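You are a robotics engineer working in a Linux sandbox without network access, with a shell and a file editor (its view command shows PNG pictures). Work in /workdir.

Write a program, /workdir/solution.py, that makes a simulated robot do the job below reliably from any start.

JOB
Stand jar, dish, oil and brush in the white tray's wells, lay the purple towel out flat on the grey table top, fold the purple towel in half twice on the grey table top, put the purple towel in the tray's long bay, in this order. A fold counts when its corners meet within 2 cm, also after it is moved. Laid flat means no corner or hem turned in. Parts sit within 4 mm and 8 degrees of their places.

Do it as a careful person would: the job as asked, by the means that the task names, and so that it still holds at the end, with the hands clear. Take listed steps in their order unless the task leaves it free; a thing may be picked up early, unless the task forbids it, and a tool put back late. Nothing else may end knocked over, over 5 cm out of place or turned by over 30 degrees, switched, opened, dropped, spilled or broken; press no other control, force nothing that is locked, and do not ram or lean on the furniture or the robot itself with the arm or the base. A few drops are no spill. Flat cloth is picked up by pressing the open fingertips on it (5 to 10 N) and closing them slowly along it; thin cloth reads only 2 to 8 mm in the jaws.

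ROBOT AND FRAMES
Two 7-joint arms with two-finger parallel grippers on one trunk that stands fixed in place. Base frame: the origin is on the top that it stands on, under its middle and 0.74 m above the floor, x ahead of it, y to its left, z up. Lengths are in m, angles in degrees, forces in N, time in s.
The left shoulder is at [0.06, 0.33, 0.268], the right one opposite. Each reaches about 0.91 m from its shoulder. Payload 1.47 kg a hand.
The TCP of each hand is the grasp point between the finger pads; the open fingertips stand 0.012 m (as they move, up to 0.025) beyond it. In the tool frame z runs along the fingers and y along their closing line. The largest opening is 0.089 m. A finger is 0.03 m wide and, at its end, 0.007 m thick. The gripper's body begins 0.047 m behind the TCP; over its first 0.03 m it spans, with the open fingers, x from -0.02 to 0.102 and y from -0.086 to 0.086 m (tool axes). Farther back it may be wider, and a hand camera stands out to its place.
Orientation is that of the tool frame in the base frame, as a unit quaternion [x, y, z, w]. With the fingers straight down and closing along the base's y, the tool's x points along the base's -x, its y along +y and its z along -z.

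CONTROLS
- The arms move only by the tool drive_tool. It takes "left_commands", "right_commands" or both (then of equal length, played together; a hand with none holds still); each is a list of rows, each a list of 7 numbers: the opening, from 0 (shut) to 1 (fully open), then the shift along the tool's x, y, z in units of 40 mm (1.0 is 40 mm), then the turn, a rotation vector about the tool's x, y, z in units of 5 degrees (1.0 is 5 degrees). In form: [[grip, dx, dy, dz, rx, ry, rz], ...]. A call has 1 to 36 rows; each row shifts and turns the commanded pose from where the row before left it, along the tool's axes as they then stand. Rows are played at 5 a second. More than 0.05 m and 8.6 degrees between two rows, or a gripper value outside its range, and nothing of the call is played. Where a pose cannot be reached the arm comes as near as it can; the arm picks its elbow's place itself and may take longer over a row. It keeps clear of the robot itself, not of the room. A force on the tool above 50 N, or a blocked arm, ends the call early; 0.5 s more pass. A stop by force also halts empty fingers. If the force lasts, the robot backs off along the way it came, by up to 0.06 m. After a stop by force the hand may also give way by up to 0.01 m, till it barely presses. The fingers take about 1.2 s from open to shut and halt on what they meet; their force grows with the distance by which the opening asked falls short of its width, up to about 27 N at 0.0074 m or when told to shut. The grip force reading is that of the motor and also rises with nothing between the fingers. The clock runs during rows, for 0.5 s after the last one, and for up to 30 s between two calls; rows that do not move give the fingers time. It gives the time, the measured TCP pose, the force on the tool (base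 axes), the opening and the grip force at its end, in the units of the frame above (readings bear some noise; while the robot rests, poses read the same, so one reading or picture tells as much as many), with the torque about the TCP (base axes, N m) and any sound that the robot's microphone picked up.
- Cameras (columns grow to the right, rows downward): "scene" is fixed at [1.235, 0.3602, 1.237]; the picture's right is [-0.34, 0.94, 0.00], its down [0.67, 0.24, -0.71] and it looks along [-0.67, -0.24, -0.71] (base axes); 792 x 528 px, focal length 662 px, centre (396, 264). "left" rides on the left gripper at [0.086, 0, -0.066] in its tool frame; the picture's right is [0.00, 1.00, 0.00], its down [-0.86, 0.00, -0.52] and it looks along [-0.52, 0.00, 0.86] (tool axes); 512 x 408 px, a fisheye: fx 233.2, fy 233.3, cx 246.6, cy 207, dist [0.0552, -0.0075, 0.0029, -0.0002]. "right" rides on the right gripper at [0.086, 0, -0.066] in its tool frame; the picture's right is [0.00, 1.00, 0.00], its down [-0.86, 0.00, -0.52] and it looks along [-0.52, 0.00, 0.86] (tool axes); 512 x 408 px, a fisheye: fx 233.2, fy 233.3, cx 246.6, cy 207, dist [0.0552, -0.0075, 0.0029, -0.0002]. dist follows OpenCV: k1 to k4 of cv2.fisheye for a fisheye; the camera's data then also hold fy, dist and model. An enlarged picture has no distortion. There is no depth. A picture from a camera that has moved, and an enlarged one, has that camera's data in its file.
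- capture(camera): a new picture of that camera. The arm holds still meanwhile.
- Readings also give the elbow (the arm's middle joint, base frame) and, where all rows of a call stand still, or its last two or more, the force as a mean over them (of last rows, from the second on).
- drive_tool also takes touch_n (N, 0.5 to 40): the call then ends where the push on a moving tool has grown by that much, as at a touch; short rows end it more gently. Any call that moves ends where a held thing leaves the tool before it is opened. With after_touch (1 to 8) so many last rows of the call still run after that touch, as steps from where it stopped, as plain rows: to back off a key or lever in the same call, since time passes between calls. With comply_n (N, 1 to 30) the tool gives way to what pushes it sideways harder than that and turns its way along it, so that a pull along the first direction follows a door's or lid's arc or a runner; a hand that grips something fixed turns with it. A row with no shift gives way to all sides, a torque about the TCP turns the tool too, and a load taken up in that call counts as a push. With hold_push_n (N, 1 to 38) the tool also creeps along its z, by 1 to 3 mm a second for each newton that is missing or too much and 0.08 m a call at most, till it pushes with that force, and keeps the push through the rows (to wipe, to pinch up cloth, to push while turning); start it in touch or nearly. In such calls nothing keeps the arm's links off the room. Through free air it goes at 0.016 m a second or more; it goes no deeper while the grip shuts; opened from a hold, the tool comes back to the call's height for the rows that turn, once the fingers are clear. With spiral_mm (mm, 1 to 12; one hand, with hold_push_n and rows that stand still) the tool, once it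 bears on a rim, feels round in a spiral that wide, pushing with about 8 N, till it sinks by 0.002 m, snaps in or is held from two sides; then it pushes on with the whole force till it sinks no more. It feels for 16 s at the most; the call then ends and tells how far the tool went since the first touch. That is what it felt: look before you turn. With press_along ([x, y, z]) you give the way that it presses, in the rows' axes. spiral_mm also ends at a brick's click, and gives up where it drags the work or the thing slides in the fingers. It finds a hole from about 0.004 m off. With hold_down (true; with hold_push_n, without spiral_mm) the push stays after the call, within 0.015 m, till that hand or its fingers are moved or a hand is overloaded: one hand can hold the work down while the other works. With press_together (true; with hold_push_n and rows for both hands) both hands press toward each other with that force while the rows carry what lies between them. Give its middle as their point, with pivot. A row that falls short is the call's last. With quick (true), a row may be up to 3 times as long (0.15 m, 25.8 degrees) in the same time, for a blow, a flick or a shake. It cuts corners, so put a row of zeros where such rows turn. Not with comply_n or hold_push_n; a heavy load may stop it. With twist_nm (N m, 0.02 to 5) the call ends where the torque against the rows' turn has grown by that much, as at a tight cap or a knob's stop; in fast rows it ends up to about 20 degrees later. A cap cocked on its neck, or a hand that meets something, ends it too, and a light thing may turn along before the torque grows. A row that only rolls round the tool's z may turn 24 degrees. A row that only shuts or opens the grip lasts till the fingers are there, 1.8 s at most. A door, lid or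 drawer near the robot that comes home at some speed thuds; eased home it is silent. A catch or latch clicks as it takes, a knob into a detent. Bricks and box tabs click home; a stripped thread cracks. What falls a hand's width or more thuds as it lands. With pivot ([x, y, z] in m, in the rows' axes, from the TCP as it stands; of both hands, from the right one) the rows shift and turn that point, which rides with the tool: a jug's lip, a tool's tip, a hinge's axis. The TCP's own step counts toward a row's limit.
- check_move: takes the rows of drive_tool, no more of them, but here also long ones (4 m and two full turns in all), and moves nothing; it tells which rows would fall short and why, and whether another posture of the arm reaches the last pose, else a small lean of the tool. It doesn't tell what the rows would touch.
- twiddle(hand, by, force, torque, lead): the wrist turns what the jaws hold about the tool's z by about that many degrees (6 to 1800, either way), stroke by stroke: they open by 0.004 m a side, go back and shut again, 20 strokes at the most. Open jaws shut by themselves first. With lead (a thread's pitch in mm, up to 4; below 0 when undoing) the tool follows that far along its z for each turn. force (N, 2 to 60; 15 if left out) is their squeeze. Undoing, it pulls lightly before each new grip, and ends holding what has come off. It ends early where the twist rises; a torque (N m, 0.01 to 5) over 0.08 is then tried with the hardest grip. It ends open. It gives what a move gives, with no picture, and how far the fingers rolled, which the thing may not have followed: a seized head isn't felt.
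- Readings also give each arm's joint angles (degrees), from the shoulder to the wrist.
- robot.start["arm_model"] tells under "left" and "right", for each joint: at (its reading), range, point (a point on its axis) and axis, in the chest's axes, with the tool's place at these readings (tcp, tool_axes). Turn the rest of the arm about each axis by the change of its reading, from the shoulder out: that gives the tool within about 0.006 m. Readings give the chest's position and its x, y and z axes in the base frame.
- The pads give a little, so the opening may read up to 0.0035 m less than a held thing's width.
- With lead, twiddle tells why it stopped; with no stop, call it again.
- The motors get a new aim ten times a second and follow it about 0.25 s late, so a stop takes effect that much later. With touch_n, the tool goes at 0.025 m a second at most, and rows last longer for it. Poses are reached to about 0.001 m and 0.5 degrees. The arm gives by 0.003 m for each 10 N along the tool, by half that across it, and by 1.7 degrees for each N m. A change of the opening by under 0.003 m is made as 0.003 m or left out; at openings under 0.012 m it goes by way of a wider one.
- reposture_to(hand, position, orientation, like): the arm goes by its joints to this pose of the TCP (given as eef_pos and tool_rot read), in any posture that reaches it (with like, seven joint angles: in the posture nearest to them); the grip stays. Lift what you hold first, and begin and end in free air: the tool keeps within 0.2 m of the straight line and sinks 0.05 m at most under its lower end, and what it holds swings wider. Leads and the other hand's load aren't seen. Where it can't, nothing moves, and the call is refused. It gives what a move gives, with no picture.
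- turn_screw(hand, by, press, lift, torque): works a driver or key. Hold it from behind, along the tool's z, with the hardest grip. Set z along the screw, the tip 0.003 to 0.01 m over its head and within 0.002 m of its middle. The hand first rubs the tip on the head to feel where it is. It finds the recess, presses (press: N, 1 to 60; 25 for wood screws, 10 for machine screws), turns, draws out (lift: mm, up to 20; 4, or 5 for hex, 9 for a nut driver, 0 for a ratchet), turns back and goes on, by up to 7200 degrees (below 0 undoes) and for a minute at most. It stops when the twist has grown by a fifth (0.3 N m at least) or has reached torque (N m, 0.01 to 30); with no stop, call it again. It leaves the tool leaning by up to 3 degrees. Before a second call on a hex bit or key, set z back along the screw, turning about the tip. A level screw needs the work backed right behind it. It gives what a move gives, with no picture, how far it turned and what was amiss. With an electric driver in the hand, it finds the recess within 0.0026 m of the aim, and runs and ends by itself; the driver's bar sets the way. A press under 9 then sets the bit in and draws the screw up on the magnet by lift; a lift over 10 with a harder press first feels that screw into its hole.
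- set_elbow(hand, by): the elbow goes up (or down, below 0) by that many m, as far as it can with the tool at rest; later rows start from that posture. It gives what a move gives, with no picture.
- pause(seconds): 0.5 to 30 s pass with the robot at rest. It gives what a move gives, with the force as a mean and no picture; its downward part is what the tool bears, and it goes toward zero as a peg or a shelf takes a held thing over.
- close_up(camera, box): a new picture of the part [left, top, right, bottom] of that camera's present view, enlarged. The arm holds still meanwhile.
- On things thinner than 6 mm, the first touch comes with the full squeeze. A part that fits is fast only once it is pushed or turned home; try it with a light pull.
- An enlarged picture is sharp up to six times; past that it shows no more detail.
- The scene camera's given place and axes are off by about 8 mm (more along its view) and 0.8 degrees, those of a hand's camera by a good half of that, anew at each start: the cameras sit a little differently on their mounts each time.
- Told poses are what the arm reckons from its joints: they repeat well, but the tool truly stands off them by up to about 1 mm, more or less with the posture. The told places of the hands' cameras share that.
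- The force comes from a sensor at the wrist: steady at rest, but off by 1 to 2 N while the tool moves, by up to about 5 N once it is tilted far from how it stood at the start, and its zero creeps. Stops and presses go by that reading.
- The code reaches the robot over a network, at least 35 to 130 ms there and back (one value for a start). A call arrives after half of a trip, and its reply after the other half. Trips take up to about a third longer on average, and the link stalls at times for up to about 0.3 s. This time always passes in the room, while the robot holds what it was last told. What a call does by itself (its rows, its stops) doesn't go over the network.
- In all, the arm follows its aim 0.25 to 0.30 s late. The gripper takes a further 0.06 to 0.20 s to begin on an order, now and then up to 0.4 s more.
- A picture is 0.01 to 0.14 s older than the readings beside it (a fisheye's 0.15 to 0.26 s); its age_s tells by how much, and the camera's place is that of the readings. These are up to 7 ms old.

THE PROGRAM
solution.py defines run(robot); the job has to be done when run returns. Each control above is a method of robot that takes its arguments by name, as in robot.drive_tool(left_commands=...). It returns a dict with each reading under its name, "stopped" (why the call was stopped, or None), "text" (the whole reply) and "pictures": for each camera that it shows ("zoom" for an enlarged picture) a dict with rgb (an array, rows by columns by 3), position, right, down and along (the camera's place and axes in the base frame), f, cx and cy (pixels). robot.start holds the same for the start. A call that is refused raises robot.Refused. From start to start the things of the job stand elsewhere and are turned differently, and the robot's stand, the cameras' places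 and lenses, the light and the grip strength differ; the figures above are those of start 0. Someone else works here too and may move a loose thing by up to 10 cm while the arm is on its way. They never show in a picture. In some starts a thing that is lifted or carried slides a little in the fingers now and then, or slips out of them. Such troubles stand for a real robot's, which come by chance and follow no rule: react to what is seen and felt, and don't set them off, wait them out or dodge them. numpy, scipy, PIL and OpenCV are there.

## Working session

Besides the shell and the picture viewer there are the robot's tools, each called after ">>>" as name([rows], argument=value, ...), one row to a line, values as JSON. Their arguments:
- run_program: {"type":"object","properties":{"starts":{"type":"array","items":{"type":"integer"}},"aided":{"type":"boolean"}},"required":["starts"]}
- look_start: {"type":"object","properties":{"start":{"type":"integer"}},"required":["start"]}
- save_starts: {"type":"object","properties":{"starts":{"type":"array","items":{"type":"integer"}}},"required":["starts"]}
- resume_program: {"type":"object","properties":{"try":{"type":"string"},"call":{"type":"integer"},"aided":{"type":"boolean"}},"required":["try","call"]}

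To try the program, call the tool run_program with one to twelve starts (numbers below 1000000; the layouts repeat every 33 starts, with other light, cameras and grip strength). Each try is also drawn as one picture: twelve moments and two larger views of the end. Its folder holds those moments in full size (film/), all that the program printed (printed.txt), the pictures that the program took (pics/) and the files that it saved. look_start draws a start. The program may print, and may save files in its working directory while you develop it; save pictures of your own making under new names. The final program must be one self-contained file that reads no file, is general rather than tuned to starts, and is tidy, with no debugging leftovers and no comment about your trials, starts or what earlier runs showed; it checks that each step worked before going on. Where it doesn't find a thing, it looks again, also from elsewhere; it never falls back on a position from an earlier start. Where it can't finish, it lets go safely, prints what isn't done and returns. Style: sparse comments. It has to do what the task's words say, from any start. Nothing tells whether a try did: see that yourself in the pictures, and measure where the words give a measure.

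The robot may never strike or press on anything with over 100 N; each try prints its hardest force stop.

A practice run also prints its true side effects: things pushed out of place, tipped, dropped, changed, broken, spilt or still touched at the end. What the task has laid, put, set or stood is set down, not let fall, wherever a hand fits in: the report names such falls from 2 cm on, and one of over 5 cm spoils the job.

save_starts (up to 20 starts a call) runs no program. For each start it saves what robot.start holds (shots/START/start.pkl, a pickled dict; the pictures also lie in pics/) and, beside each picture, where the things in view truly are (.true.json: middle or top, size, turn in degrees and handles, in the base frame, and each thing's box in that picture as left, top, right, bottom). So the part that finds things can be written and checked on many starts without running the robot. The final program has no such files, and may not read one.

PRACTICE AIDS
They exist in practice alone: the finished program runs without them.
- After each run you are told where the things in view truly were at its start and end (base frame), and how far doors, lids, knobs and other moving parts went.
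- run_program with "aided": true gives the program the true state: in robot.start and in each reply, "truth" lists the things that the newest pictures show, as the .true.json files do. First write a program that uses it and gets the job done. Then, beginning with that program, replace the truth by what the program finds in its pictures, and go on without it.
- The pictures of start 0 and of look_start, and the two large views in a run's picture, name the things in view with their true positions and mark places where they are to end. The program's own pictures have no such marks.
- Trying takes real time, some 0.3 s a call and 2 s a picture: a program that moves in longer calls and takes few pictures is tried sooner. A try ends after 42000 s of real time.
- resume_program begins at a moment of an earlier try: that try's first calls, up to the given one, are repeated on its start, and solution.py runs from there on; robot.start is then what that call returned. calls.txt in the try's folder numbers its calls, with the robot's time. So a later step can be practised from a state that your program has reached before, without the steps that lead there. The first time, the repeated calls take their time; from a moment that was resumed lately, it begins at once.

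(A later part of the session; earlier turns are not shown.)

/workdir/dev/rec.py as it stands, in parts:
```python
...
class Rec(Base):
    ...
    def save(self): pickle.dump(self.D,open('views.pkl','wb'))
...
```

```bash
cd /workdir && cat dev/job2.py
```

```text
SEARCH_ROUND = [("right", vec(0.26, -0.38)), ("right", vec(0.5, -0.36)), ("right", vec(0.3, -0.06)),
                ("left", vec(0.52, 0.05)), ("left", vec(0.28, 0.3)), ("left", vec(0.52, 0.38)),
                ("right", vec(0.05, -0.56)), ("left", vec(0.08, 0.03))]
WELL_DEPTH = 0.013
OVER_BAY = 0.075  # takes a load in from the table's edge on its way to a well
SEEN = 0.0


class WellWork(TrayWork):
    def __init__(self, robot):
        super().__init__(robot)
        self.room = Room()
        self.put_backs = 0

    def loose(self):
        return [self.room.things[name] for name in self.empty_wells]

    def survey(self, hand, xy):
        """Looks at a part of the table from three sides and notes the loose things there."""
        r = max(np.linalg.norm(xy[:2] - SHOULDER[hand]), 0.29)
        swing, inward = 6.6 / r, -np.sign(SHOULDER[hand][1])
        middle = inward * min(inward * radial(hand, xy), 82 - swing)
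        views = [self.look(hand, SHOULDER[hand] + r * way(out), 0.25, out, at(xy, 0.02), 140)
                 for out in (middle + swing, middle, middle - swing)]
        self.room.learn(views)
        for thing in self.loose():
            known = [t for t in self.room.things.values() if t.views is views or t.name not in self.empty_wells]
            foot, axis, fit = thing.search(views, known)
            if fit > SEEN and np.linalg.norm(foot[:2] - xy[:2]) < 0.2:
                thing.foot, thing.axis, thing.views = foot, axis, views

    def find(self, thing):
        near = [] if thing.foot is None else [(nearer_hand(thing.foot), thing.middle)]
        thing.views = []
        for hand, xy in near + SEARCH_ROUND:
            self.survey(hand, xy)
            if thing.views:
                return
        raise Failed(f"the {thing.name} is nowhere to be seen")

    def still_there(self, hand, thing):
        """Looks at a thing from where the hand is; sharpens its pose, or forgets it if it is not there."""
        view = self.shot(hand, thing.middle, 110)
        if thing.shown(view) < 0.8:
            return True
        rest = thing.lowest(thing.foot, thing.axis)
        foot, axis, _ = thing.refine(thing.views[:3] + [view], thing.foot, thing.axis, (rest, rest), 0.003,
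                                     upright=abs(thing.axis[2]) == 1)
        if thing.match([view], foot[None], axis[None])[0] < SEEN - 0.15:
            if thing.doubted is not None and np.linalg.norm(thing.doubted - thing.foot) < 0.006:
                return True
            thing.views, thing.doubted = [], thing.foot
            return False
        thing.foot, thing.axis, thing.views = foot, axis, thing.views[:3] + [view]
        return True

    def approach(self, grip):
        self.use(grip.hand)
        self.travel(grip.hand, grip.p + UP * HOVER, grip.R, max(grip.opening, 0.07), clear=grip.p[2] + HOVER + 0.04)
        return self.still_there(grip.hand, grip.thing)

    def shut_on(self, grip):
        """Comes down from above and closes; tells whether the fingers have the thing."""
        hand, thing = grip.hand, grip.thing
        self.go(hand, at(grip.p, self.pos(hand)[2]), grip.R, grip.opening)
        if self.pos(hand)[2] > grip.p[2] + 0.003 and self.go(hand, grip.p, grip.R, touch_n=3):
            if self.pos(hand)[2] > grip.p[2] + 0.005:
                return False
            self.go(hand, self.pos(hand) + UP * 0.002)
        width = GRIP_BANDS[thing.name][2]
        self.fingers({hand: width - 0.002}, steps=4)
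        self.fingers({hand: 0}, rest=1)
        if thing.squat and abs(self.width(hand) - thing.height) < 0.002:
            thing.fell, thing.upright_bonus = True, -SURELY
            return False
        return width - 0.005 < self.width(hand) < 2 * thing.radius + 0.004

    def let_go(self, hand, opening, rise=HOVER):
        self.opening[hand] = self.width(hand)
        self.fingers({hand: max(opening, self.width(hand))}, steps=3, rest=1)
        if rise:
            self.go(hand, self.pos(hand) + UP * rise, speed=0.12)

    def give_up_grip(self, grip):
        self.let_go(grip.hand, grip.opening)
        grip.thing.views = []

    def carry(self, grip, p, R, inward=0.0):
        """Lifts the held thing just clear of what is in the way and brings it over a pose; False if it is lost."""
        hand, thing, start = grip.hand, grip.thing, self.pos(grip.hand)
        load = np.vstack([HAND_BODY, finger_points(grip.opening), (thing.points() - grip.p) @ grip.R])
        poses = [(start, grip.R)] + best_arc(hand, (start, grip.R), (p, R), inward)[0]
        lifts = []
        for q, S in poses:
            for lift in np.arange(0.02, 0.115, 0.005):
                swept = q + UP * lift + load @ S.T
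                if min(self.room.gaps(swept, thing)) > 0.014 and self.room.above_floor(swept) > 0.011:
                    break
            lifts.append(lift)
        path = [(q + UP * lift, S) for (q, S), lift in zip(poses, ndimage.maximum_filter1d(lifts, 3))]
        stopped = self.follow({hand: path[:1]}, 0.1) or self.follow({hand: path[1:]}, 0.15)
        if self.width(hand) < GRIP_BANDS[thing.name][2] - 0.005:
            thing.foot, thing.axis, thing.fell = at(self.pos(hand), 0), UP, True
            thing.upright_bonus = 0.055 if over_tray(self.tray, thing.foot) else 0.015
            return False
        if stopped:
            self.settle(hand, p + UP * 0.14, R)
        return True

    def fetch(self, grip):
        """Brings a thing to the middle of the table: stood up, or else laid so that it can be stood up."""
        hand, thing = grip.hand, grip.thing
        try:
            if not self.approach(grip):
                return
            grip = plan_grip(self.room, hand, thing, near=grip) or grip
        finally:
            thing.tried.append(grip)
        p, R, foot, axis = plan_place(self.room, grip, grip.over_foot > 0.003)
        if not (self.shut_on(grip) and self.carry(grip, p, R)):
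            return self.give_up_grip(grip)
        self.go(hand, p + UP * 0.02, R, speed=0.12)
        if not self.go(hand, p + UP * 0.008, R, touch_n=2):
            self.go(hand, p - UP * 0.008, R, speed=0.012, touch_n=2)
        self.let_go(hand, grip.opening)
        thing.foot, thing.axis, thing.views, thing.staged = foot, axis, [], axis[2] == 1
        thing.upright_bonus = SURELY * thing.staged

    def nudge(self, thing):
        hand = nearer_hand(thing.foot)
        a, b, R = plan_nudge(self.room, hand, thing)
        self.use(hand)
        self.travel(hand, a + UP * 0.07, R, 0)
        if not self.go(hand, a, R, touch_n=3):
            self.go(hand, b, R, speed=0.015, touch_n=4)
        self.follow({hand: [(self.pos(hand) + UP * 0.06, R), (self.pos(hand) + UP * 0.12, R, FULL_OPEN)]}, 0.12)
        thing.views = []

    def feel_top(self, thing):
        """A corner of the fingertips feels whether a standing vessel has its opening at the top."""
        heading = radial("left", thing.foot)
        if not self.approach(Grip("left", thing, thing.foot + UP * SEAT_GRIP[thing.name], tool(heading), FULL_OPEN)):
            return
        R = tool(heading, 35, heading)
        brim = thing.foot + UP * thing.height - R @ vec(-0.015, 0, tip_reach(0))
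        self.follow({"left": [(brim + UP * 0.06, R, 0), (brim + UP * 0.015, R)]}, 0.1)
        self.go("left", brim - UP * 0.007, R, speed=0.012, touch_n=2)
        sunk = brim[2] - self.pos("left")[2]
        self.follow({"left": [(brim + UP * 0.05, R), (brim + UP * 0.11, tool(heading), FULL_OPEN)]}, 0.1)
        if sunk < -0.003:
            thing.views, thing.upright_bonus = [], -SURELY
        elif self.still_there("left", thing):
            thing.fell = False
            if sunk < 0.004:
                thing.foot, thing.axis = thing.foot + UP * thing.height, -UP

    def check_wells(self):
        """Measures the tray from opposite sides, so that the camera's own error cancels, and notes what sits in it."""
        for attempt in range(3):
            row = on_tray(self.tray, (0, WELLS["jar"][1]))
            views = [self.look("left", row, 0.16, self.tray[2] + side, at(row, PLATE_TOP), 130) for side in (90, -90)]
            pose, _, met = fit_tray(views, self.tray, self.empty_wells)
            if met > 0.2:
                self.tray = pose if self.empty_wells else self.tray
                empty = [name for name, thing in self.room.things.items()
                         if name in self.empty_wells or not (thing.sits(views, pose) or thing.sits(views, self.tray))]
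                if empty == self.empty_wells or attempt:
                    self.empty_wells = empty
                    return
            self.find_tray()
        raise Failed("the wells are not where the tray's outline puts them")

    def seat(self, thing):
        """Takes a standing thing from above, centres it by two grips crosswise and lowers it into its well."""
        hand, height = "left", SEAT_GRIP[thing.name]
        self.check_wells()
        if np.linalg.norm(self.tray[:2] - TRAY_TO_FILL[:2]) > 0.04 or abs(self.tray[2]) > 15:
            self.move_tray(TRAY_TO_FILL)
            return
        opening = min(2 * thing.radius + 0.022, FULL_OPEN)
        R, across = tool(self.tray[2]), tool(self.tray[2] + 90)
        if not self.approach(Grip(hand, thing, thing.foot + UP * height, across, opening)):
            return
        first, grip = (Grip(hand, thing, thing.foot + UP * height, S, opening) for S in (across, R))
        if not self.shut_on(first):
            return self.give_up_grip(first)
        self.let_go(hand, opening, 0)
        well = at(on_tray(self.tray, WELLS[thing.name][:2]), PLATE_TOP)
        brim, depth = well + UP * height, min(WELL_DEPTH, height - 0.025)
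        if not (self.shut_on(grip) and self.carry(grip, brim - UP * 0.012, R, OVER_BAY)):
            return self.give_up_grip(grip)
        self.call("set_elbow", hand=hand, by=0.1)
        self.go(hand, brim + UP * 0.02, R, speed=0.1)
        if self.put_backs < 3 and tray_agrees(self.shot(hand), self.tray, self.empty_wells[1:]) < 0.5:
            return self.put_back(grip)
        if not self.go(hand, brim + UP * 0.004, R, touch_n=3):
            self.go(hand, brim - UP * (depth + 0.005), R, speed=0.012, touch_n=3)
        if self.pos(hand)[2] > brim[2] - depth + 0.004 and self.width(hand) > 0.01:
            self.fingers({hand: 0}, rest=2, hold_push_n=8, spiral_mm=4)
        self.let_go(hand, 2 * thing.radius + 0.012)
        self.empty_wells.remove(thing.name)
        self.check_wells()

    def put_back(self, grip):
        """The tray is not where it was: sets the held thing down where it came from and looks for the tray."""
        self.put_backs += 1
        here = Grip(grip.hand, grip.thing, grip.p, self.rot(grip.hand), grip.opening)
        if self.carry(here, grip.p, grip.R):
            self.go(grip.hand, grip.p - UP * 0.006, grip.R, touch_n=2)
        self.give_up_grip(grip)
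        self.find_tray()

    def ready(self, thing):
        """Whether the left hand can take the thing from straight above."""
        if thing.axis[2] < 0.99 or not all(in_reach("left", at(thing.foot, z), tool(-45)) for z in (0.04, 0.19)):
            return False
        around = np.array([thing.foot + at(way(a) * (thing.radius + 0.025), 0.02) for a in range(0, 360, 20)])
        return min(self.room.gaps(around, thing)) > 0.008 and thing.foot[1] > -0.22

    def fill_wells(self):
        for _ in range(40):
            if not self.empty_wells:
                return
            thing = self.loose()[0]
            if not thing.views and not thing.staged:
                self.find(thing)
            thing.staged = False
            self.room.survey(self.tray)
            if self.ready(thing):
                (self.feel_top if thing.fell and thing.name in SEE_THROUGH else self.seat)(thing)
                continue
            plans = []
            for other in self.loose():
                if other.views and not self.ready(other) and (not plans or plans[0].score < 18):
                    plans += filter(None, [plan_grip(self.room, nearer_hand(other.foot), other)])
            if plans:
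                self.fetch(max(plans, key=lambda g: g.score + 6 * (g.thing is thing)))
            else:
                self.nudge(thing)
        raise Failed("the wells could not be filled")
```

```bash
cd /workdir && cat dev/job3.py
```

```text
class TowelWork(WellWork):
    def __init__(self, robot):
        super().__init__(robot)
        self.towel = None

    def outline(self, hand, xy, z, close=False):
        """The towel seen from two sides, so that what stands up from the table shows."""
        height, target = (0.25, at(xy, 0.02)) if close else (0.3, None)
        shifts = sorted((vec(0, -0.07), vec(0, 0.07)), key=lambda s: np.linalg.norm(xy + s - self.pos(hand)[:2]))
        return Shape([self.look(hand, xy + s, height, 0, target, 110) for s in shifts], z)

    def see_towel(self, z=0.004):
        """The whole outline, looked for where the towel was last and then around."""
        places = [vec(0.47, -0.36), LAYOUT, vec(0.4, 0.32), vec(0.22, -0.05)]
        places = places if self.towel is None else [self.towel] + places
        for _ in range(7):
            xy = places.pop(0)
            hand = nearer_hand(xy - (0, 0.06))
            shape = self.outline(hand, xy, z)
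            off = np.linalg.norm(shape.middle - xy)
            if shape.whole and off < 0.12:
                self.towel = shape.middle
                close = self.outline(hand, shape.middle, z, True) if shape.radius < 0.15 else shape
                return close if close.whole else shape
            if shape.cover > 0.03 and off > 0.02:
                places.insert(0, shape.middle)
            if not places:
                break
        raise Failed("the towel is nowhere to be seen")

    def sharpen(self, hand, corner, shape):
        """Where the outermost edges at a corner cross, measured from straight above."""
        heading = 90 if hand == "right" else -90
        view = self.look(hand, corner - way(heading) * CAMERA[0], 0.16, heading, at(corner, 0), 70)
        points = Grid(corner - 0.035, corner + 0.035, 0.0005).points(shape.z)
        cloth = points[ndimage.binary_opening(view.sample(points, view.purple) > 0.5, iterations=2)]
        outward = np.array([w * np.sign(w @ (corner - shape.middle)) for w in shape.frame()[1:3]])
        beyond = (cloth[:, :2] - corner) @ outward.T
        beyond = beyond[(beyond > -0.025).all(1)].max(0, initial=-1)
        if np.abs(beyond).max() > 0.028:
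            raise Failed("the towel's corner is not where it was")
        return corner + beyond @ outward

    def pinch(self, pinches, push=8):
        """Pinches with one hand or both; tells whether all of them hold cloth."""
        paths = {}
        for hand in sorted(pinches, key=lambda h: abs(self.pos(h)[1])):
            pinch = pinches[hand]
            p, R = pinch.pose(pinch.opening, 0.006)
            self.travel(hand, p - pinch.run_in + UP * 0.095, R, pinch.opening, clear=0.16)
            paths[hand] = [(p - pinch.run_in + UP * 0.02, R), (p - pinch.run_in, R), (p - pinch.run_in, R), (p, R)]
        self.follow(paths, 0.1)
        level = {}
        for hand, pinch in pinches.items():
            p, R = pinch.pose(pinch.opening)
            self.go(hand, p, R, touch_n=4)
            level[hand] = 0.001 + max(self.pos(hand)[2] - p[2], 0)
        self.follow({h: [(*p.pose(w, level[h]), w) for w in p.closing()] for h, p in pinches.items()}, hold_push_n=push)
        return self.holds(pinches)

    def holds(self, hands):
        return all(self.width(hand) > 0.001 for hand in hands)

    def move_cloth(self, paths, speed):
        """Follows the paths; tells whether the hands got to their ends with the cloth."""
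        legs = [{h: path[part] for h, path in paths.items()} for part in (slice(1), slice(1, None))]
        return all(not self.follow(leg, speed) and self.holds(leg) for leg in legs)

    def release(self, hands, opening):
        """Opens the fingers, draws them back along themselves and rises."""
        self.fingers({h: max(opening, self.opening[h]) for h in hands}, steps=2, rest=2)
        paths = {}
        for h in hands:
            back, R = self.pos(h) - self.rot(h)[:, 2] * 0.04, self.rot(h)
            paths[h] = [(back, R), (at(back, max(back[2], 0.15)), tool(split(R)[0]))]
        self.follow(paths, 0.12)

    def stroke_off(self, ways, z, opening):
        """Opens the leading fingers; the trailing ones then smooth the pinched edge out as the hands leave."""
        stroke = [(opening / 2 - 0.004, z + 0.002)] * 2 + [(0.03, z), (opening + 0.03, z), (opening + 0.035, z + 0.02)]
        paths = {}
        for h, out in ways.items():
            tips, R = (self.pos(h) + self.rot(h)[:, 2] * 0.025)[:2], tool(split(self.rot(h))[0])
            paths[h] = [(*tips_at(tips + f * out, height, R), opening) for f, height in stroke]
        self.follow(paths, 0.04)
        self.follow({h: [(at(self.pos(h), 0.15), self.rot(h))] for h in ways}, 0.15)

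    def hands_off(self):
        """Lets go of the cloth, after lowering what hangs from a hand."""
        for hand in HANDS:
            if self.is_shut(hand) and self.holds([hand]) and self.pos(hand)[2] > 0.09:
                low = at((self.pos(hand)[:2] + LAYOUT) / 2, 0.07)
                self.go(hand, low, tool(split(self.rot(hand))[0]), speed=0.15)
        low = [h for h in HANDS if self.is_shut(h) or self.pos(h)[2] < 0.09]
        if low:
            self.release(low, 0.04)

    def lay(self, pinches):
        """Lifts the towel by both hands, draws it taut and lays it down; gives the span between the hands."""
        out = {"left": 1, "right": -1}
        edge = self.pos("left")[:2] - self.pos("right")[:2]
        side = 1 if sum(p.inward for p in pinches.values()) @ perp(edge) > 0 else -1
        span, hang = np.clip(np.linalg.norm(edge), 0.28, 0.35), SHORT - 0.03
        R = {h: tool(np.copysign(90, self.rot(h)[:2, 0] @ edge)) for h in HANDS}

        def bar(steps):
            """Places of both hands; x counts from where the held edge is to end."""
            return {h: [tips_at(LAYOUT + vec(side * (SHORT / 2 - 0.017 + x), out[h] * span / 2), z, R[h])
                        for x, z in steps] for h in HANDS}

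        raised = [(-0.19, hang + 0.05)]
        if not self.move_cloth({h: [(self.pos(h) + UP * 0.06, self.rot(h))] + p for h, p in bar(raised).items()}, 0.15):
            return 0
        span = np.hypot(SHORT, LONG) - 0.055
        self.follow(bar(raised), touch_n=3.5)
        span = np.linalg.norm(self.pos("left") - self.pos("right")) - 0.006
        if span > LONG - 0.01:
            side, hang = -1, 0.21
        self.towel = LAYOUT
        steps = [(-hang - 0.06, hang + 0.05), (-hang - 0.02, hang + 0.005), (-0.045, 0.025), (-0.025, 0.011), (0, 0.009)]
        if not (self.holds(HANDS) and self.move_cloth(bar(steps), 0.15)):
            return 0
        if span < LONG - 0.01:
            self.stroke_off({h: vec(side, 0.2 * out[h]) for h in HANDS}, 0.007, 0.036)
        return span

    def spread(self, pinches):
        """Lays the towel out by two corners. If they prove opposite, the right hand changes to a third one."""
        if self.lay(pinches) < LONG - 0.01:
            return
        self.release(["right"], 0.04)
        held = self.pos("left")[:2]
        for tip in self.outline("right", LAYOUT - (0, 0.16), 0.006).corners():
            if tip.p[0] > held[0] + 0.1 and abs(np.linalg.norm(tip.p - held) - LONG + 0.03) < 0.05:
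                pinches = {"right": Pinch.at_corner("right", tip, held)}
                if pinches["right"].possible("right") and self.pinch(pinches):
                    self.lay(pinches)
                return

    def slide(self, shape, shift, swing):
        """Slides and turns the towel as it lies, under the right hand's fingertips."""
        lead = max(((shape.line - shape.middle) @ unit(shift)).max() - 0.07, 0)
        cloth = shape.grid.points(0)[ndimage.distance_transform_edt(shape.mask) > 0.02][:, :2]
        spot = cloth[np.argmin(np.linalg.norm(cloth - shape.middle - lead * unit(shift), axis=1))]
        heading = wrap(2 * bearing(shift) - swing - 90) / 2 + 45
        self.use("right")
        self.travel("right", at(spot, 0.09), tool(heading), 0.08)
        self.go("right", at(spot, 0.014), touch_n=4)
        self.go("right", self.pos("right") + at(shift, 0), tool(heading + swing), speed=0.08)
        self.go("right", at(self.pos("right"), 0.16))
        self.towel = shape.middle + shift

    def draw_out(self, corner, other):
        """The left hand draws a corner away from another, which the right hand then takes; gives its pinch."""
        pinch = Pinch.at_corner("left", corner, other.p)
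        self.use("left")
        if not self.pinch({"left": pinch}):
            return None
        goal = vec(0.5, other.p[1] + 0.33)
        swing = wrap(bearing(other.p - goal) - bearing(corner.edge_to(other.p)[0]))
        path = [tips_at(pinch.held + f * (goal - pinch.held), z, tool(pinch.heading + min(1.5 * f, 1) * swing))
                for f, z in ((0.03, 0.04), (0.4, 0.12), (1, 0.08))]
        self.towel = (goal + other.p) / 2
        if not self.move_cloth({"left": path}, 0.1):
            return None
        for tip in self.outline("right", other.p - (0, 0.07), 0.004).corners():
            pinch = Pinch.at_corner("right", tip, goal)
            if np.linalg.norm(tip.p - other.p) < 0.12 and tip.flaw < CLEAN + 1 and pinch.possible("right"):
                return pinch
        return None

    def first_hold(self, shape, turn_no):
        """A pinch for the right hand: at a corner that lies on the table, else anywhere on the outline."""
        options = []
        for corner in shape.corners()[:4]:
            pinches = [Pinch.at_corner("right", corner, corner.p + edge) for edge in corner.edges]
            pinches.sort(key=lambda p: self.room.read(self.room.floor, p.edge - p.inward * 0.02))
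            options += [p for p in pinches if p.possible("right") and corner.flaw < CLEAN + 1][:1]
        if options and turn_no % 4 < 3:
            return options[turn_no % len(options)]
        n = len(shape.line)
        for i in np.argsort(np.linalg.norm(shape.line - vec(0.45, -0.3), axis=1))[::10]:
            along = unit(shape.line[(i + 8) % n] - shape.line[i - 8])
            inward = perp(along) * (1 if shape.read(shape.mask, shape.line[i] + 0.012 * perp(along)) else -1)
            pinch = Pinch("heap", shape.line[i], inward, bearing(along * np.sign(along @ way(radial("right", shape.line[i])))))
            if pinch.possible("right"):
                return pinch
        raise Failed("the towel is out of reach")

    def unravel(self, shape, turn_no):
        """Hung by one corner and trailed over the table, the towel offers the opposite one to the other hand."""
        self.use("right")
        first = self.first_hold(shape, turn_no)
        if not self.pinch({"right": first}):
            return
        here, x = self.pos("right"), LAYOUT[0] + 0.02
        hang = [(here + UP * 0.05, self.rot("right")), (handy("right", here, 0.25), tool(20)),
                (vec(x, 0.06, 0.53), tool(60, 30, 40)), (vec(x, 0.0, 0.46), tool(60, 20, 40)),
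                (vec(x, -0.19, 0.25), tool(70)), (vec(x, -0.42, 0.045), tool(70, 20, 90))]
        self.towel = vec(x, -0.2)
        if not self.move_cloth({"right": hang}, 0.18):
            return
        shape = self.outline("left", vec(x, 0.04), 0.004)
        tips = [c for c in shape.corners() if c.p[1] > shape.line[:, 1].max() - 0.04]
        tip = tips[0] if tips else Corner(shape.line[np.argmax(shape.line[:, 1])], (way(-45), way(-135)), 9)
        pinches = {"left": Pinch.at_corner("left", tip, self.pos("right"))}
        if pinches["left"].possible("left") and self.pinch(pinches):
            self.spread(pinches)

    def flatten(self, shape, turn_no):
        """One step towards a flat towel."""
        pairs = shape.pairs()
        shift = (HEAP_PLACE if shape.cover < 0.6 else LAYOUT) - shape.middle
        for a, b in pairs if np.linalg.norm(shift) < 0.1 or shape.cover > 0.6 else []:
            pinches = {"left": Pinch.at_corner("left", a, b.p), "right": Pinch.at_corner("right", b, a.p)}
            apart = a.p[1] - b.p[1] > 0.27
            if (apart or b.p[1] < -0.04) and all(p.possible(h) for h, p in pinches.items()):
                pinches = pinches if apart else {"right": self.draw_out(a, b)}
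                if pinches["right"] and self.pinch(pinches):
                    self.spread(pinches)
                return
        swing = np.clip(wrap(-100 - bearing(pairs[0][1].p - pairs[0][0].p)), -45, 45) if pairs else 0
        if pairs and (np.linalg.norm(shift) > 0.03 or abs(swing) > 25):
            self.slide(shape, shift, swing)
        else:
            self.unravel(shape, turn_no)

    def square_up(self, shape, goal):
        """Both hands slide the flat towel by its leading corners."""
        middle, across, long_way, _ = shape.frame()
        lead = np.copysign(SHORT / 2 - 0.05, goal[0] - middle[0])
        paths = {}
        for hand in sorted(HANDS, key=lambda h: abs(self.pos(h)[1])):
            out = (LONG / 2 - 0.045) * (1 if hand == "left" else -1)
            spot = middle + across * lead + long_way * out
            self.travel(hand, at(spot, 0.06), tool(bearing(-long_way * out)), 0.04, clear=0.16)
            self.go(hand, at(spot, 0.02), touch_n=4)
            paths[hand] = [(at(goal + (lead, out * 1.01), self.pos(hand)[2]), tool(-np.copysign(90, out)))]
        self.follow(paths, 0.05)
        self.follow({h: [(at(self.pos(h), 0.15), self.rot(h))] for h in HANDS}, 0.12)
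        self.towel = goal

    def fold_once(self, shape):
        """Both hands bring the far long edge over onto the near one."""
        quad = shape.quad()
        if np.abs(quad - LAYOUT).max(0)[0] > SHORT / 2 + 0.024 or abs(shape.middle[1] - LAYOUT[1]) > 0.035:
            return self.square_up(shape, LAYOUT)
        near_right, far_right, far_left, near_left = (
            self.sharpen(hand, corner, shape) for hand, corner in zip(("right", "right", "left", "left"), quad))
        along = unit(far_right - far_left)
        inward = -perp(along)
        ends = {"left": (far_left, near_left, along), "right": (far_right, near_right, -along)}
        pinches = {h: Pinch("one ply", far + CORNER_IN * e, inward, bearing(e)) for h, (far, _, e) in ends.items()}
        if not all(p.possible(h) for h, p in pinches.items()):
            return self.square_up(shape, LAYOUT + inward * 0.012)
        if not self.pinch(pinches):
            return
        # share of the way, height, lean, and how much the hands draw apart
        sweep = [(0.1, 0.03, -10, 0.001), (0.25, 0.066, 0, 0.002), (0.5, 0.082, 0, 0.002),
                 (0.78, 0.066, 0, 0.002), (0.98, 0.035, 0, 0.002), (1, 0.017, 0, 0.001)]
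        paths = {}
        for h, (_, near, e) in ends.items():
            a, b = pinches[h].held, near - inward * 0.045 + CORNER_IN * e + along * PLY_SHIFT
            paths[h] = [tips_at(a + (b - a) * f - e * apart, z, tool(bearing(e), lean, bearing(-inward)))
                        for f, z, lean, apart in sweep]
        if self.move_cloth(paths, 0.1):
            self.stroke_off({h: inward for h in HANDS}, 0.015, 0.05)
            self.towel = shape.middle + inward * SHORT / 4
        else:
            self.fold_back(pinches, 0.008)

    def fold_back(self, pinches, z):
        """Takes what is left in the fingers back to where it came from."""
        self.follow({h: [tips_at(p.spot, z, tool(p.heading))] for h, p in pinches.items()}, 0.1)
        self.stroke_off({h: -p.inward for h, p in pinches.items()}, z, 0.036)

    def fold_again(self, shape):
        """The right hand brings the left end over onto the right one; the left pins it while it lets go and smooths it."""
        _, across, long_way, _ = shape.frame()
        right, left = (self.sharpen("right", corner, shape) for corner in shape.quad()[[0, 3]])
        pinch = Pinch("two plies", left + across * 0.035, -long_way, bearing(-across))
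        if not pinch.possible("right"):
            return self.slide(shape, -long_way * 0.03, 0)
        if not self.pinch({"right": pinch}):
            return
        a, b = pinch.held, right + across * 0.032 + long_way * 0.049
        sweep = [(0.07, 0.042, -20), (0.24, 0.107, 0), (0.5, 0.135, 20), (0.75, 0.107, 40), (0.93, 0.055, 50),
                 (1, 0.034, 50), (1, 0.022, 50)]
        path = [tips_at(a + (b - a) * f, z, tool(pinch.heading, lean, bearing(long_way))) for f, z, lean in sweep]
        self.towel = shape.middle - long_way * LONG / 4
        if not self.move_cloth({"right": path}, 0.1):
            return
        spot = right + across * 0.06 + long_way * 0.118
        self.travel("left", at(spot, 0.07), tool(bearing(long_way)), 0.06)
        self.go("left", at(spot, 0.02), touch_n=5)
        R = self.rot("right")
        upper = R[:, 1] * np.sign(R[2, 1])
        self.go("right", self.pos("right") + upper * (0.034 - self.width("right")) / 2, R, 0.034, speed=0.03)
        self.release(["right"], 0.034)
        stroke = [(*tips_at(right + across * 0.024 + long_way * y, z, R), 0)
                  for y, z in ((0.0, 0.1), (0.072, 0.055), (0.07, 0.025), (-0.012, 0.025))]
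        self.follow({"right": stroke[:2]}, 0.1)
        self.follow({"right": stroke[2:]}, 0.04)
        self.release(["right"], 0.02)
        self.go("left", at(spot, 0.15), speed=0.1)

    def stow(self, shape):
        """The left hand draws the packet by its last crease over the tray's end into the bay."""
        middle, _, long_way, size = shape.frame()
        pinch = Pinch("crease", middle + long_way * size[1] / 2, -long_way, bearing(-perp(long_way)))
        self.use("left")
        if not self.pinch({"left": pinch}, push=6):
            return
        ahead = perp(way(self.tray[2]))

        def pose(xy, z, towards, lean=15):
            return tips_at(xy, z, tool(bearing(-perp(towards)), lean, bearing(towards)))

        level = self.pos("left")[2] - pinch.pose(0)[0][2]
        path = [pose(pinch.held, level + 0.025, long_way, -20), pose(pinch.held + long_way * 0.01, level + 0.03, long_way)]
        path += [pose(on_tray(self.tray, (0, y)), z, ahead) for y, z in ((-0.215, 0.06), (-0.03, 0.06), (0.025, 0.04), (0.043, 0.02))
                 if y > min(off_tray(self.tray, pinch.held)[1] + 0.01, 0.04)]
        self.towel = on_tray(self.tray, (0, -0.036))
        if self.move_cloth({"left": path}, 0.08):
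            self.go("left", self.pos("left") + at(ahead, 0) * 0.012, opening=0.04, speed=0.03)
            self.fingers({"left": 0.04}, rest=1)
            self.go("left", self.pos("left") + UP * 0.12, speed=0.1)
```

```bash
cd /workdir && ls runs/078_start2001/pics | grep png | tail -16 | tr '\n' ' '; cat runs/078_start2001/printed.txt; python3 - <<'E'
from PIL import Image
import glob,json
fs=sorted(glob.glob('/workdir/runs/078_start2001/pics/*_zoom.png'))[-12:]
print([f[-12:] for f in fs], Image.open(fs[0]).size)
fs=[fs[2],fs[3],fs[4],fs[5],fs[-2],fs[-1]]
W=Image.new('RGB',(600*3,600*2))
for k,f in enumerate(fs):
    W.paste(Image.open(f).resize((600,600)),(600*(k//2),600*(k%2)))
W.save('/workdir/tmp/a2001.png')
E
cat dev/towel.py
```

```text
573_left.png 588_left.png 591_left.png 594_left.png 597_zoom.png 600_zoom.png 604_left.png 607_left.png 610_left.png 613_zoom.png 616_zoom.png 620_left.png 623_left.png 626_left.png 629_zoom.png 633_zoom.png Not done: sliding the tray back and checking it, taking the hands away (the towel does not lie within the bay).
['506_zoom.png', '509_zoom.png', '538_zoom.png', '541_zoom.png', '567_zoom.png', '570_zoom.png', '597_zoom.png', '600_zoom.png', '613_zoom.png', '616_zoom.png', '629_zoom.png', '633_zoom.png'] (512, 512)


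# ---------------------------------------------------------------- the towel

SHORT, LONG = 0.275, 0.415
LAYOUT = vec(0.432, 0.02)
HEAP_PLACE = vec(0.45, -0.06)
CORNER_IN = 0.024
CLEAN = 2.5
PLY_SHIFT = 0.008  # the inner ply of a second fold comes out longer


class Corner:
    def __init__(self, p, edges, flaw):
        self.p, self.edges, self.flaw = p, edges, flaw

    def edge_to(self, goal):
        """Of the corner's two edges the one that leads towards a place, and its normal into the cloth."""
        along, other = sorted(self.edges, key=lambda e: -e @ (goal[:2] - self.p))
        return along, perp(along) * np.sign(perp(along) @ other)


class Shape:
    """The towel's outline as pictures show it."""

    grid = Grid((0.0, -0.72), (0.72, 0.6), 0.001)

    def __init__(self, views, z):
        self.views, self.z = views, z
        points = self.grid.points(z)
        seen = [v.sees(points, 2) & ~v.behind_hand(points) for v in views]
        purple = [s & (v.sample(points, v.purple) > 0.5) for v, s in zip(views, seen)]
        bare = np.any([s & ~p for s, p in zip(seen, purple)], axis=0)
        self.raised = np.any(purple, axis=0) & bare
        mask = ndimage.binary_closing(ndimage.binary_opening(np.any(purple, axis=0) & ~bare, iterations=2), iterations=5)
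        contours = cv2.findContours(mask.astype(np.uint8), cv2.RETR_EXTERNAL, cv2.CHAIN_APPROX_NONE)[0]
        contour = max(contours, key=cv2.contourArea, default=np.zeros((1, 1, 2), np.int32))
        self.mask = cv2.fillPoly(np.zeros(mask.shape, np.uint8), [contour], 1) > 0
        self.cover = self.mask.sum() * self.grid.cell ** 2 / (SHORT * LONG)
        self.whole = self.cover > 0.07 and np.any(seen, axis=0)[ndimage.binary_dilation(self.mask, iterations=4)].all()
        line = ndimage.gaussian_filter1d(self.grid.metres(contour[:, 0]), 1.0, axis=0, mode="wrap")
        length = np.r_[0, np.cumsum(np.linalg.norm(np.diff(line, axis=0), axis=1))]
        self.line = np.column_stack([np.interp(np.arange(0, length[-1] + 1e-6, 0.002), length, c) for c in line.T])
        self.middle = (self.line.min(0) + self.line.max(0)) / 2
        self.radius = np.linalg.norm(self.line - self.middle, axis=1).max()

    def read(self, layer, xy):
        j, i = np.moveaxis(np.round(self.grid.cells(xy)).astype(int), -1, 0)
        return layer[i.clip(0, layer.shape[0] - 1), j.clip(0, layer.shape[1] - 1)]

    def corners(self):
        """Sharp, square places of the outline that lie on the table, the cleanest first."""
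        line, n = self.line, len(self.line)
        parallax = cv2.GaussianBlur(self.raised.astype(np.float32), (0, 0), 0.009 / self.grid.cell)
        found = []
        for i in range(n):
            sides = [line[(i + s * np.arange(3, 24)) % n] for s in (1, -1)]
            a, b = (unit(s[8] - s[0]) for s in sides)
            if abs(a @ b) > 0.75 or not self.read(self.mask, line[i] + 0.01 * unit(a + b)):
                continue
            tip = sides[0][0] + a * ((sides[1][0] - sides[0][0]) @ perp(b)) / (a @ perp(b))
            runs = [np.sum(np.maximum.accumulate(np.abs((s - s[0]) @ perp(e))) < 0.002) for s, e in zip(sides, (a, b))]
            a, b = (unit(s[max(r - 1, 8)] - s[0]) for s, r in zip(sides, runs))
            flaw = abs(a @ b) / 0.4 + np.linalg.norm(tip - line[i]) / 0.004 + (42 - sum(runs)) / 20
            found.append(Corner((tip + line[i]) / 2, (a, b), flaw + self.read(parallax, line[i]) / 0.1))
        best = []
        for corner in sorted(found, key=lambda c: c.flaw):
            if all(np.linalg.norm(corner.p - c.p) > 0.025 for c in best):
                best.append(corner)
        return best

    def frame(self):
        """The middle, short way, long way (towards +y) and size of the rectangle around the outline."""
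        middle, size, angle = cv2.minAreaRect(self.line.astype(np.float32))
        long_way = perp(way(angle)) if size[0] < size[1] else way(angle)
        long_way = long_way * np.copysign(1, long_way[1])
        return vec(*middle), -perp(long_way), long_way, np.sort(size)

    def quad(self):
        """The outline's four outermost points: near and far at the right end, far and near at the left."""
        _, short_way, long_way, _ = self.frame()
        return np.array([self.line[np.argmax(self.line @ (a * short_way + b * long_way))]
                         for a, b in ((-1, -1), (1, -1), (1, 1), (-1, 1))])

    def sides(self):
        quad = self.quad()
        return np.linalg.norm(np.roll(quad, -1, 0) - quad, axis=1)

    def dent(self):
        """How far the outline strays from the straight lines between its outermost points."""
        quad = self.quad().astype(np.float32)
        return max(abs(cv2.pointPolygonTest(quad, (float(x), float(y)), True)) for x, y in self.line)

    def is_flat(self, slack):
        return (self.whole and np.abs(self.sides() + 0.004 - (SHORT, LONG) * 2).max() < slack and self.dent() < slack
                and sum(c.flaw < CLEAN + 0.5 for c in self.corners()) >= 4)

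    def is_folded(self, times):
        excess = self.frame()[3] - (SHORT / 2, LONG / times)
        allowed = (0.013, 0.025) if times == 1 else (0.024, 0.016)
        return self.whole and excess.min() > -0.008 and np.all(excess < allowed) and self.dent() < 0.022

    def is_neat(self):
        """Whether the twice folded towel has its corners together with room to spare."""
        return np.all(self.frame()[3] - (SHORT / 2, LONG / 2) < (0.018, 0.011)) and self.dent() < 0.0105

    def pairs(self):
        """Corners that may share a long edge, the left one first and the likeliest pair first."""
        corners = [c for c in self.corners() if c.flaw < CLEAN]
        found = []
        for a in corners:
            for b in corners:
                span = np.linalg.norm(b.p - a.p)
                if a.p[1] > b.p[1] and (0.33 if self.cover > 0.6 else 0.1) < span < LONG + 0.02:
                    (ea, na), (eb, nb) = a.edge_to(b.p), b.edge_to(a.p)
                    aim = (ea - eb) @ (b.p - a.p) / span / 2
                    found.append((a.flaw + b.flaw + 10 * abs(LONG - span) + 15 * (1 - aim) - 2 * (na @ nb), a, b))
        return [pair[1:] for pair in sorted(found, key=lambda f: f[0])]


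class Pinch:
    """Takes an edge of the towel: one finger pins the cloth, the other sweeps the edge up against it."""

    # how far in it pins, first and last opening, height of the cloth, greatest lean; a harder squeeze leaves a kink
    KINDS = {"corner": (0.03, 0.048, 0, 0.004, 20), "heap": (0.04, 0.06, 0, 0.007, 20),
             "one ply": (0.04, 0.056, 0.003, 0.004, 20), "two plies": (0.055, 0.073, 0.01, 0.007, 30),
             "crease": (0.036, 0.06, 0.0115, 0.015, 20)}

    def __init__(self, kind, edge, inward, heading, run_in=(0, 0)):
        self.inward, self.heading, self.run_in = inward, heading, at(run_in, 0)
        self.depth, self.opening, self.shut, self.pile, self.lean = self.KINDS[kind]
        self.fold = max(self.shut + 0.002, 0.008)
        self.edge, self.spot = edge, edge + inward * self.depth
        self.held = self.spot - inward * self.fold / 2

    @classmethod
    def at_corner(cls, hand, corner, goal):
        along, inward = corner.edge_to(goal)
        heading = bearing(along)
        if abs(wrap(heading - radial(hand, corner.p))) > 135:
            heading += 180
        pinch = cls("corner", corner.p + along * CORNER_IN, inward, heading, run_in=0.018 * (along + inward))
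        if not pinch.possible(hand):
            pinch.lean = 4
        return pinch

    def closing(self):
        return [self.opening] * 2 + list(np.linspace(self.opening, self.shut, 10)) + [self.shut] * 2

    def pose(self, opening, height=0.001):
        """Leans so that the outer fingertip runs on the table while the inner one rests on the cloth."""
        opening = max(opening, self.fold)
        lean = min(np.degrees(np.arcsin(min(1, self.pile / (opening + 0.007)))), self.lean)
        R = tool(self.heading, lean, bearing(self.inward))
        pin = at(self.spot, (opening + 0.007) * np.sin(np.radians(lean)) + height)
        return pin - R[:, 1] * np.sign(R[:2, 1] @ self.inward) * opening / 2 - R[:, 2] * tip_reach(opening), R

    def possible(self, hand):
        outer = self.spot - self.inward * (self.opening + 0.004)
        p, R = self.pose(self.opening)
        poses = (self.pose(0), (p - self.run_in, R), (at(p - self.run_in, 0.16), R))
        return np.all(outer < TABLE[1]) and np.all(outer > TABLE[0]) and all(in_reach(hand, *q) for q in poses)


def tips_at(xy, z, R):
    """The pose that has the shut fingertips at a place."""
    return at(xy, z) - R[:, 2] * 0.025, R
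```

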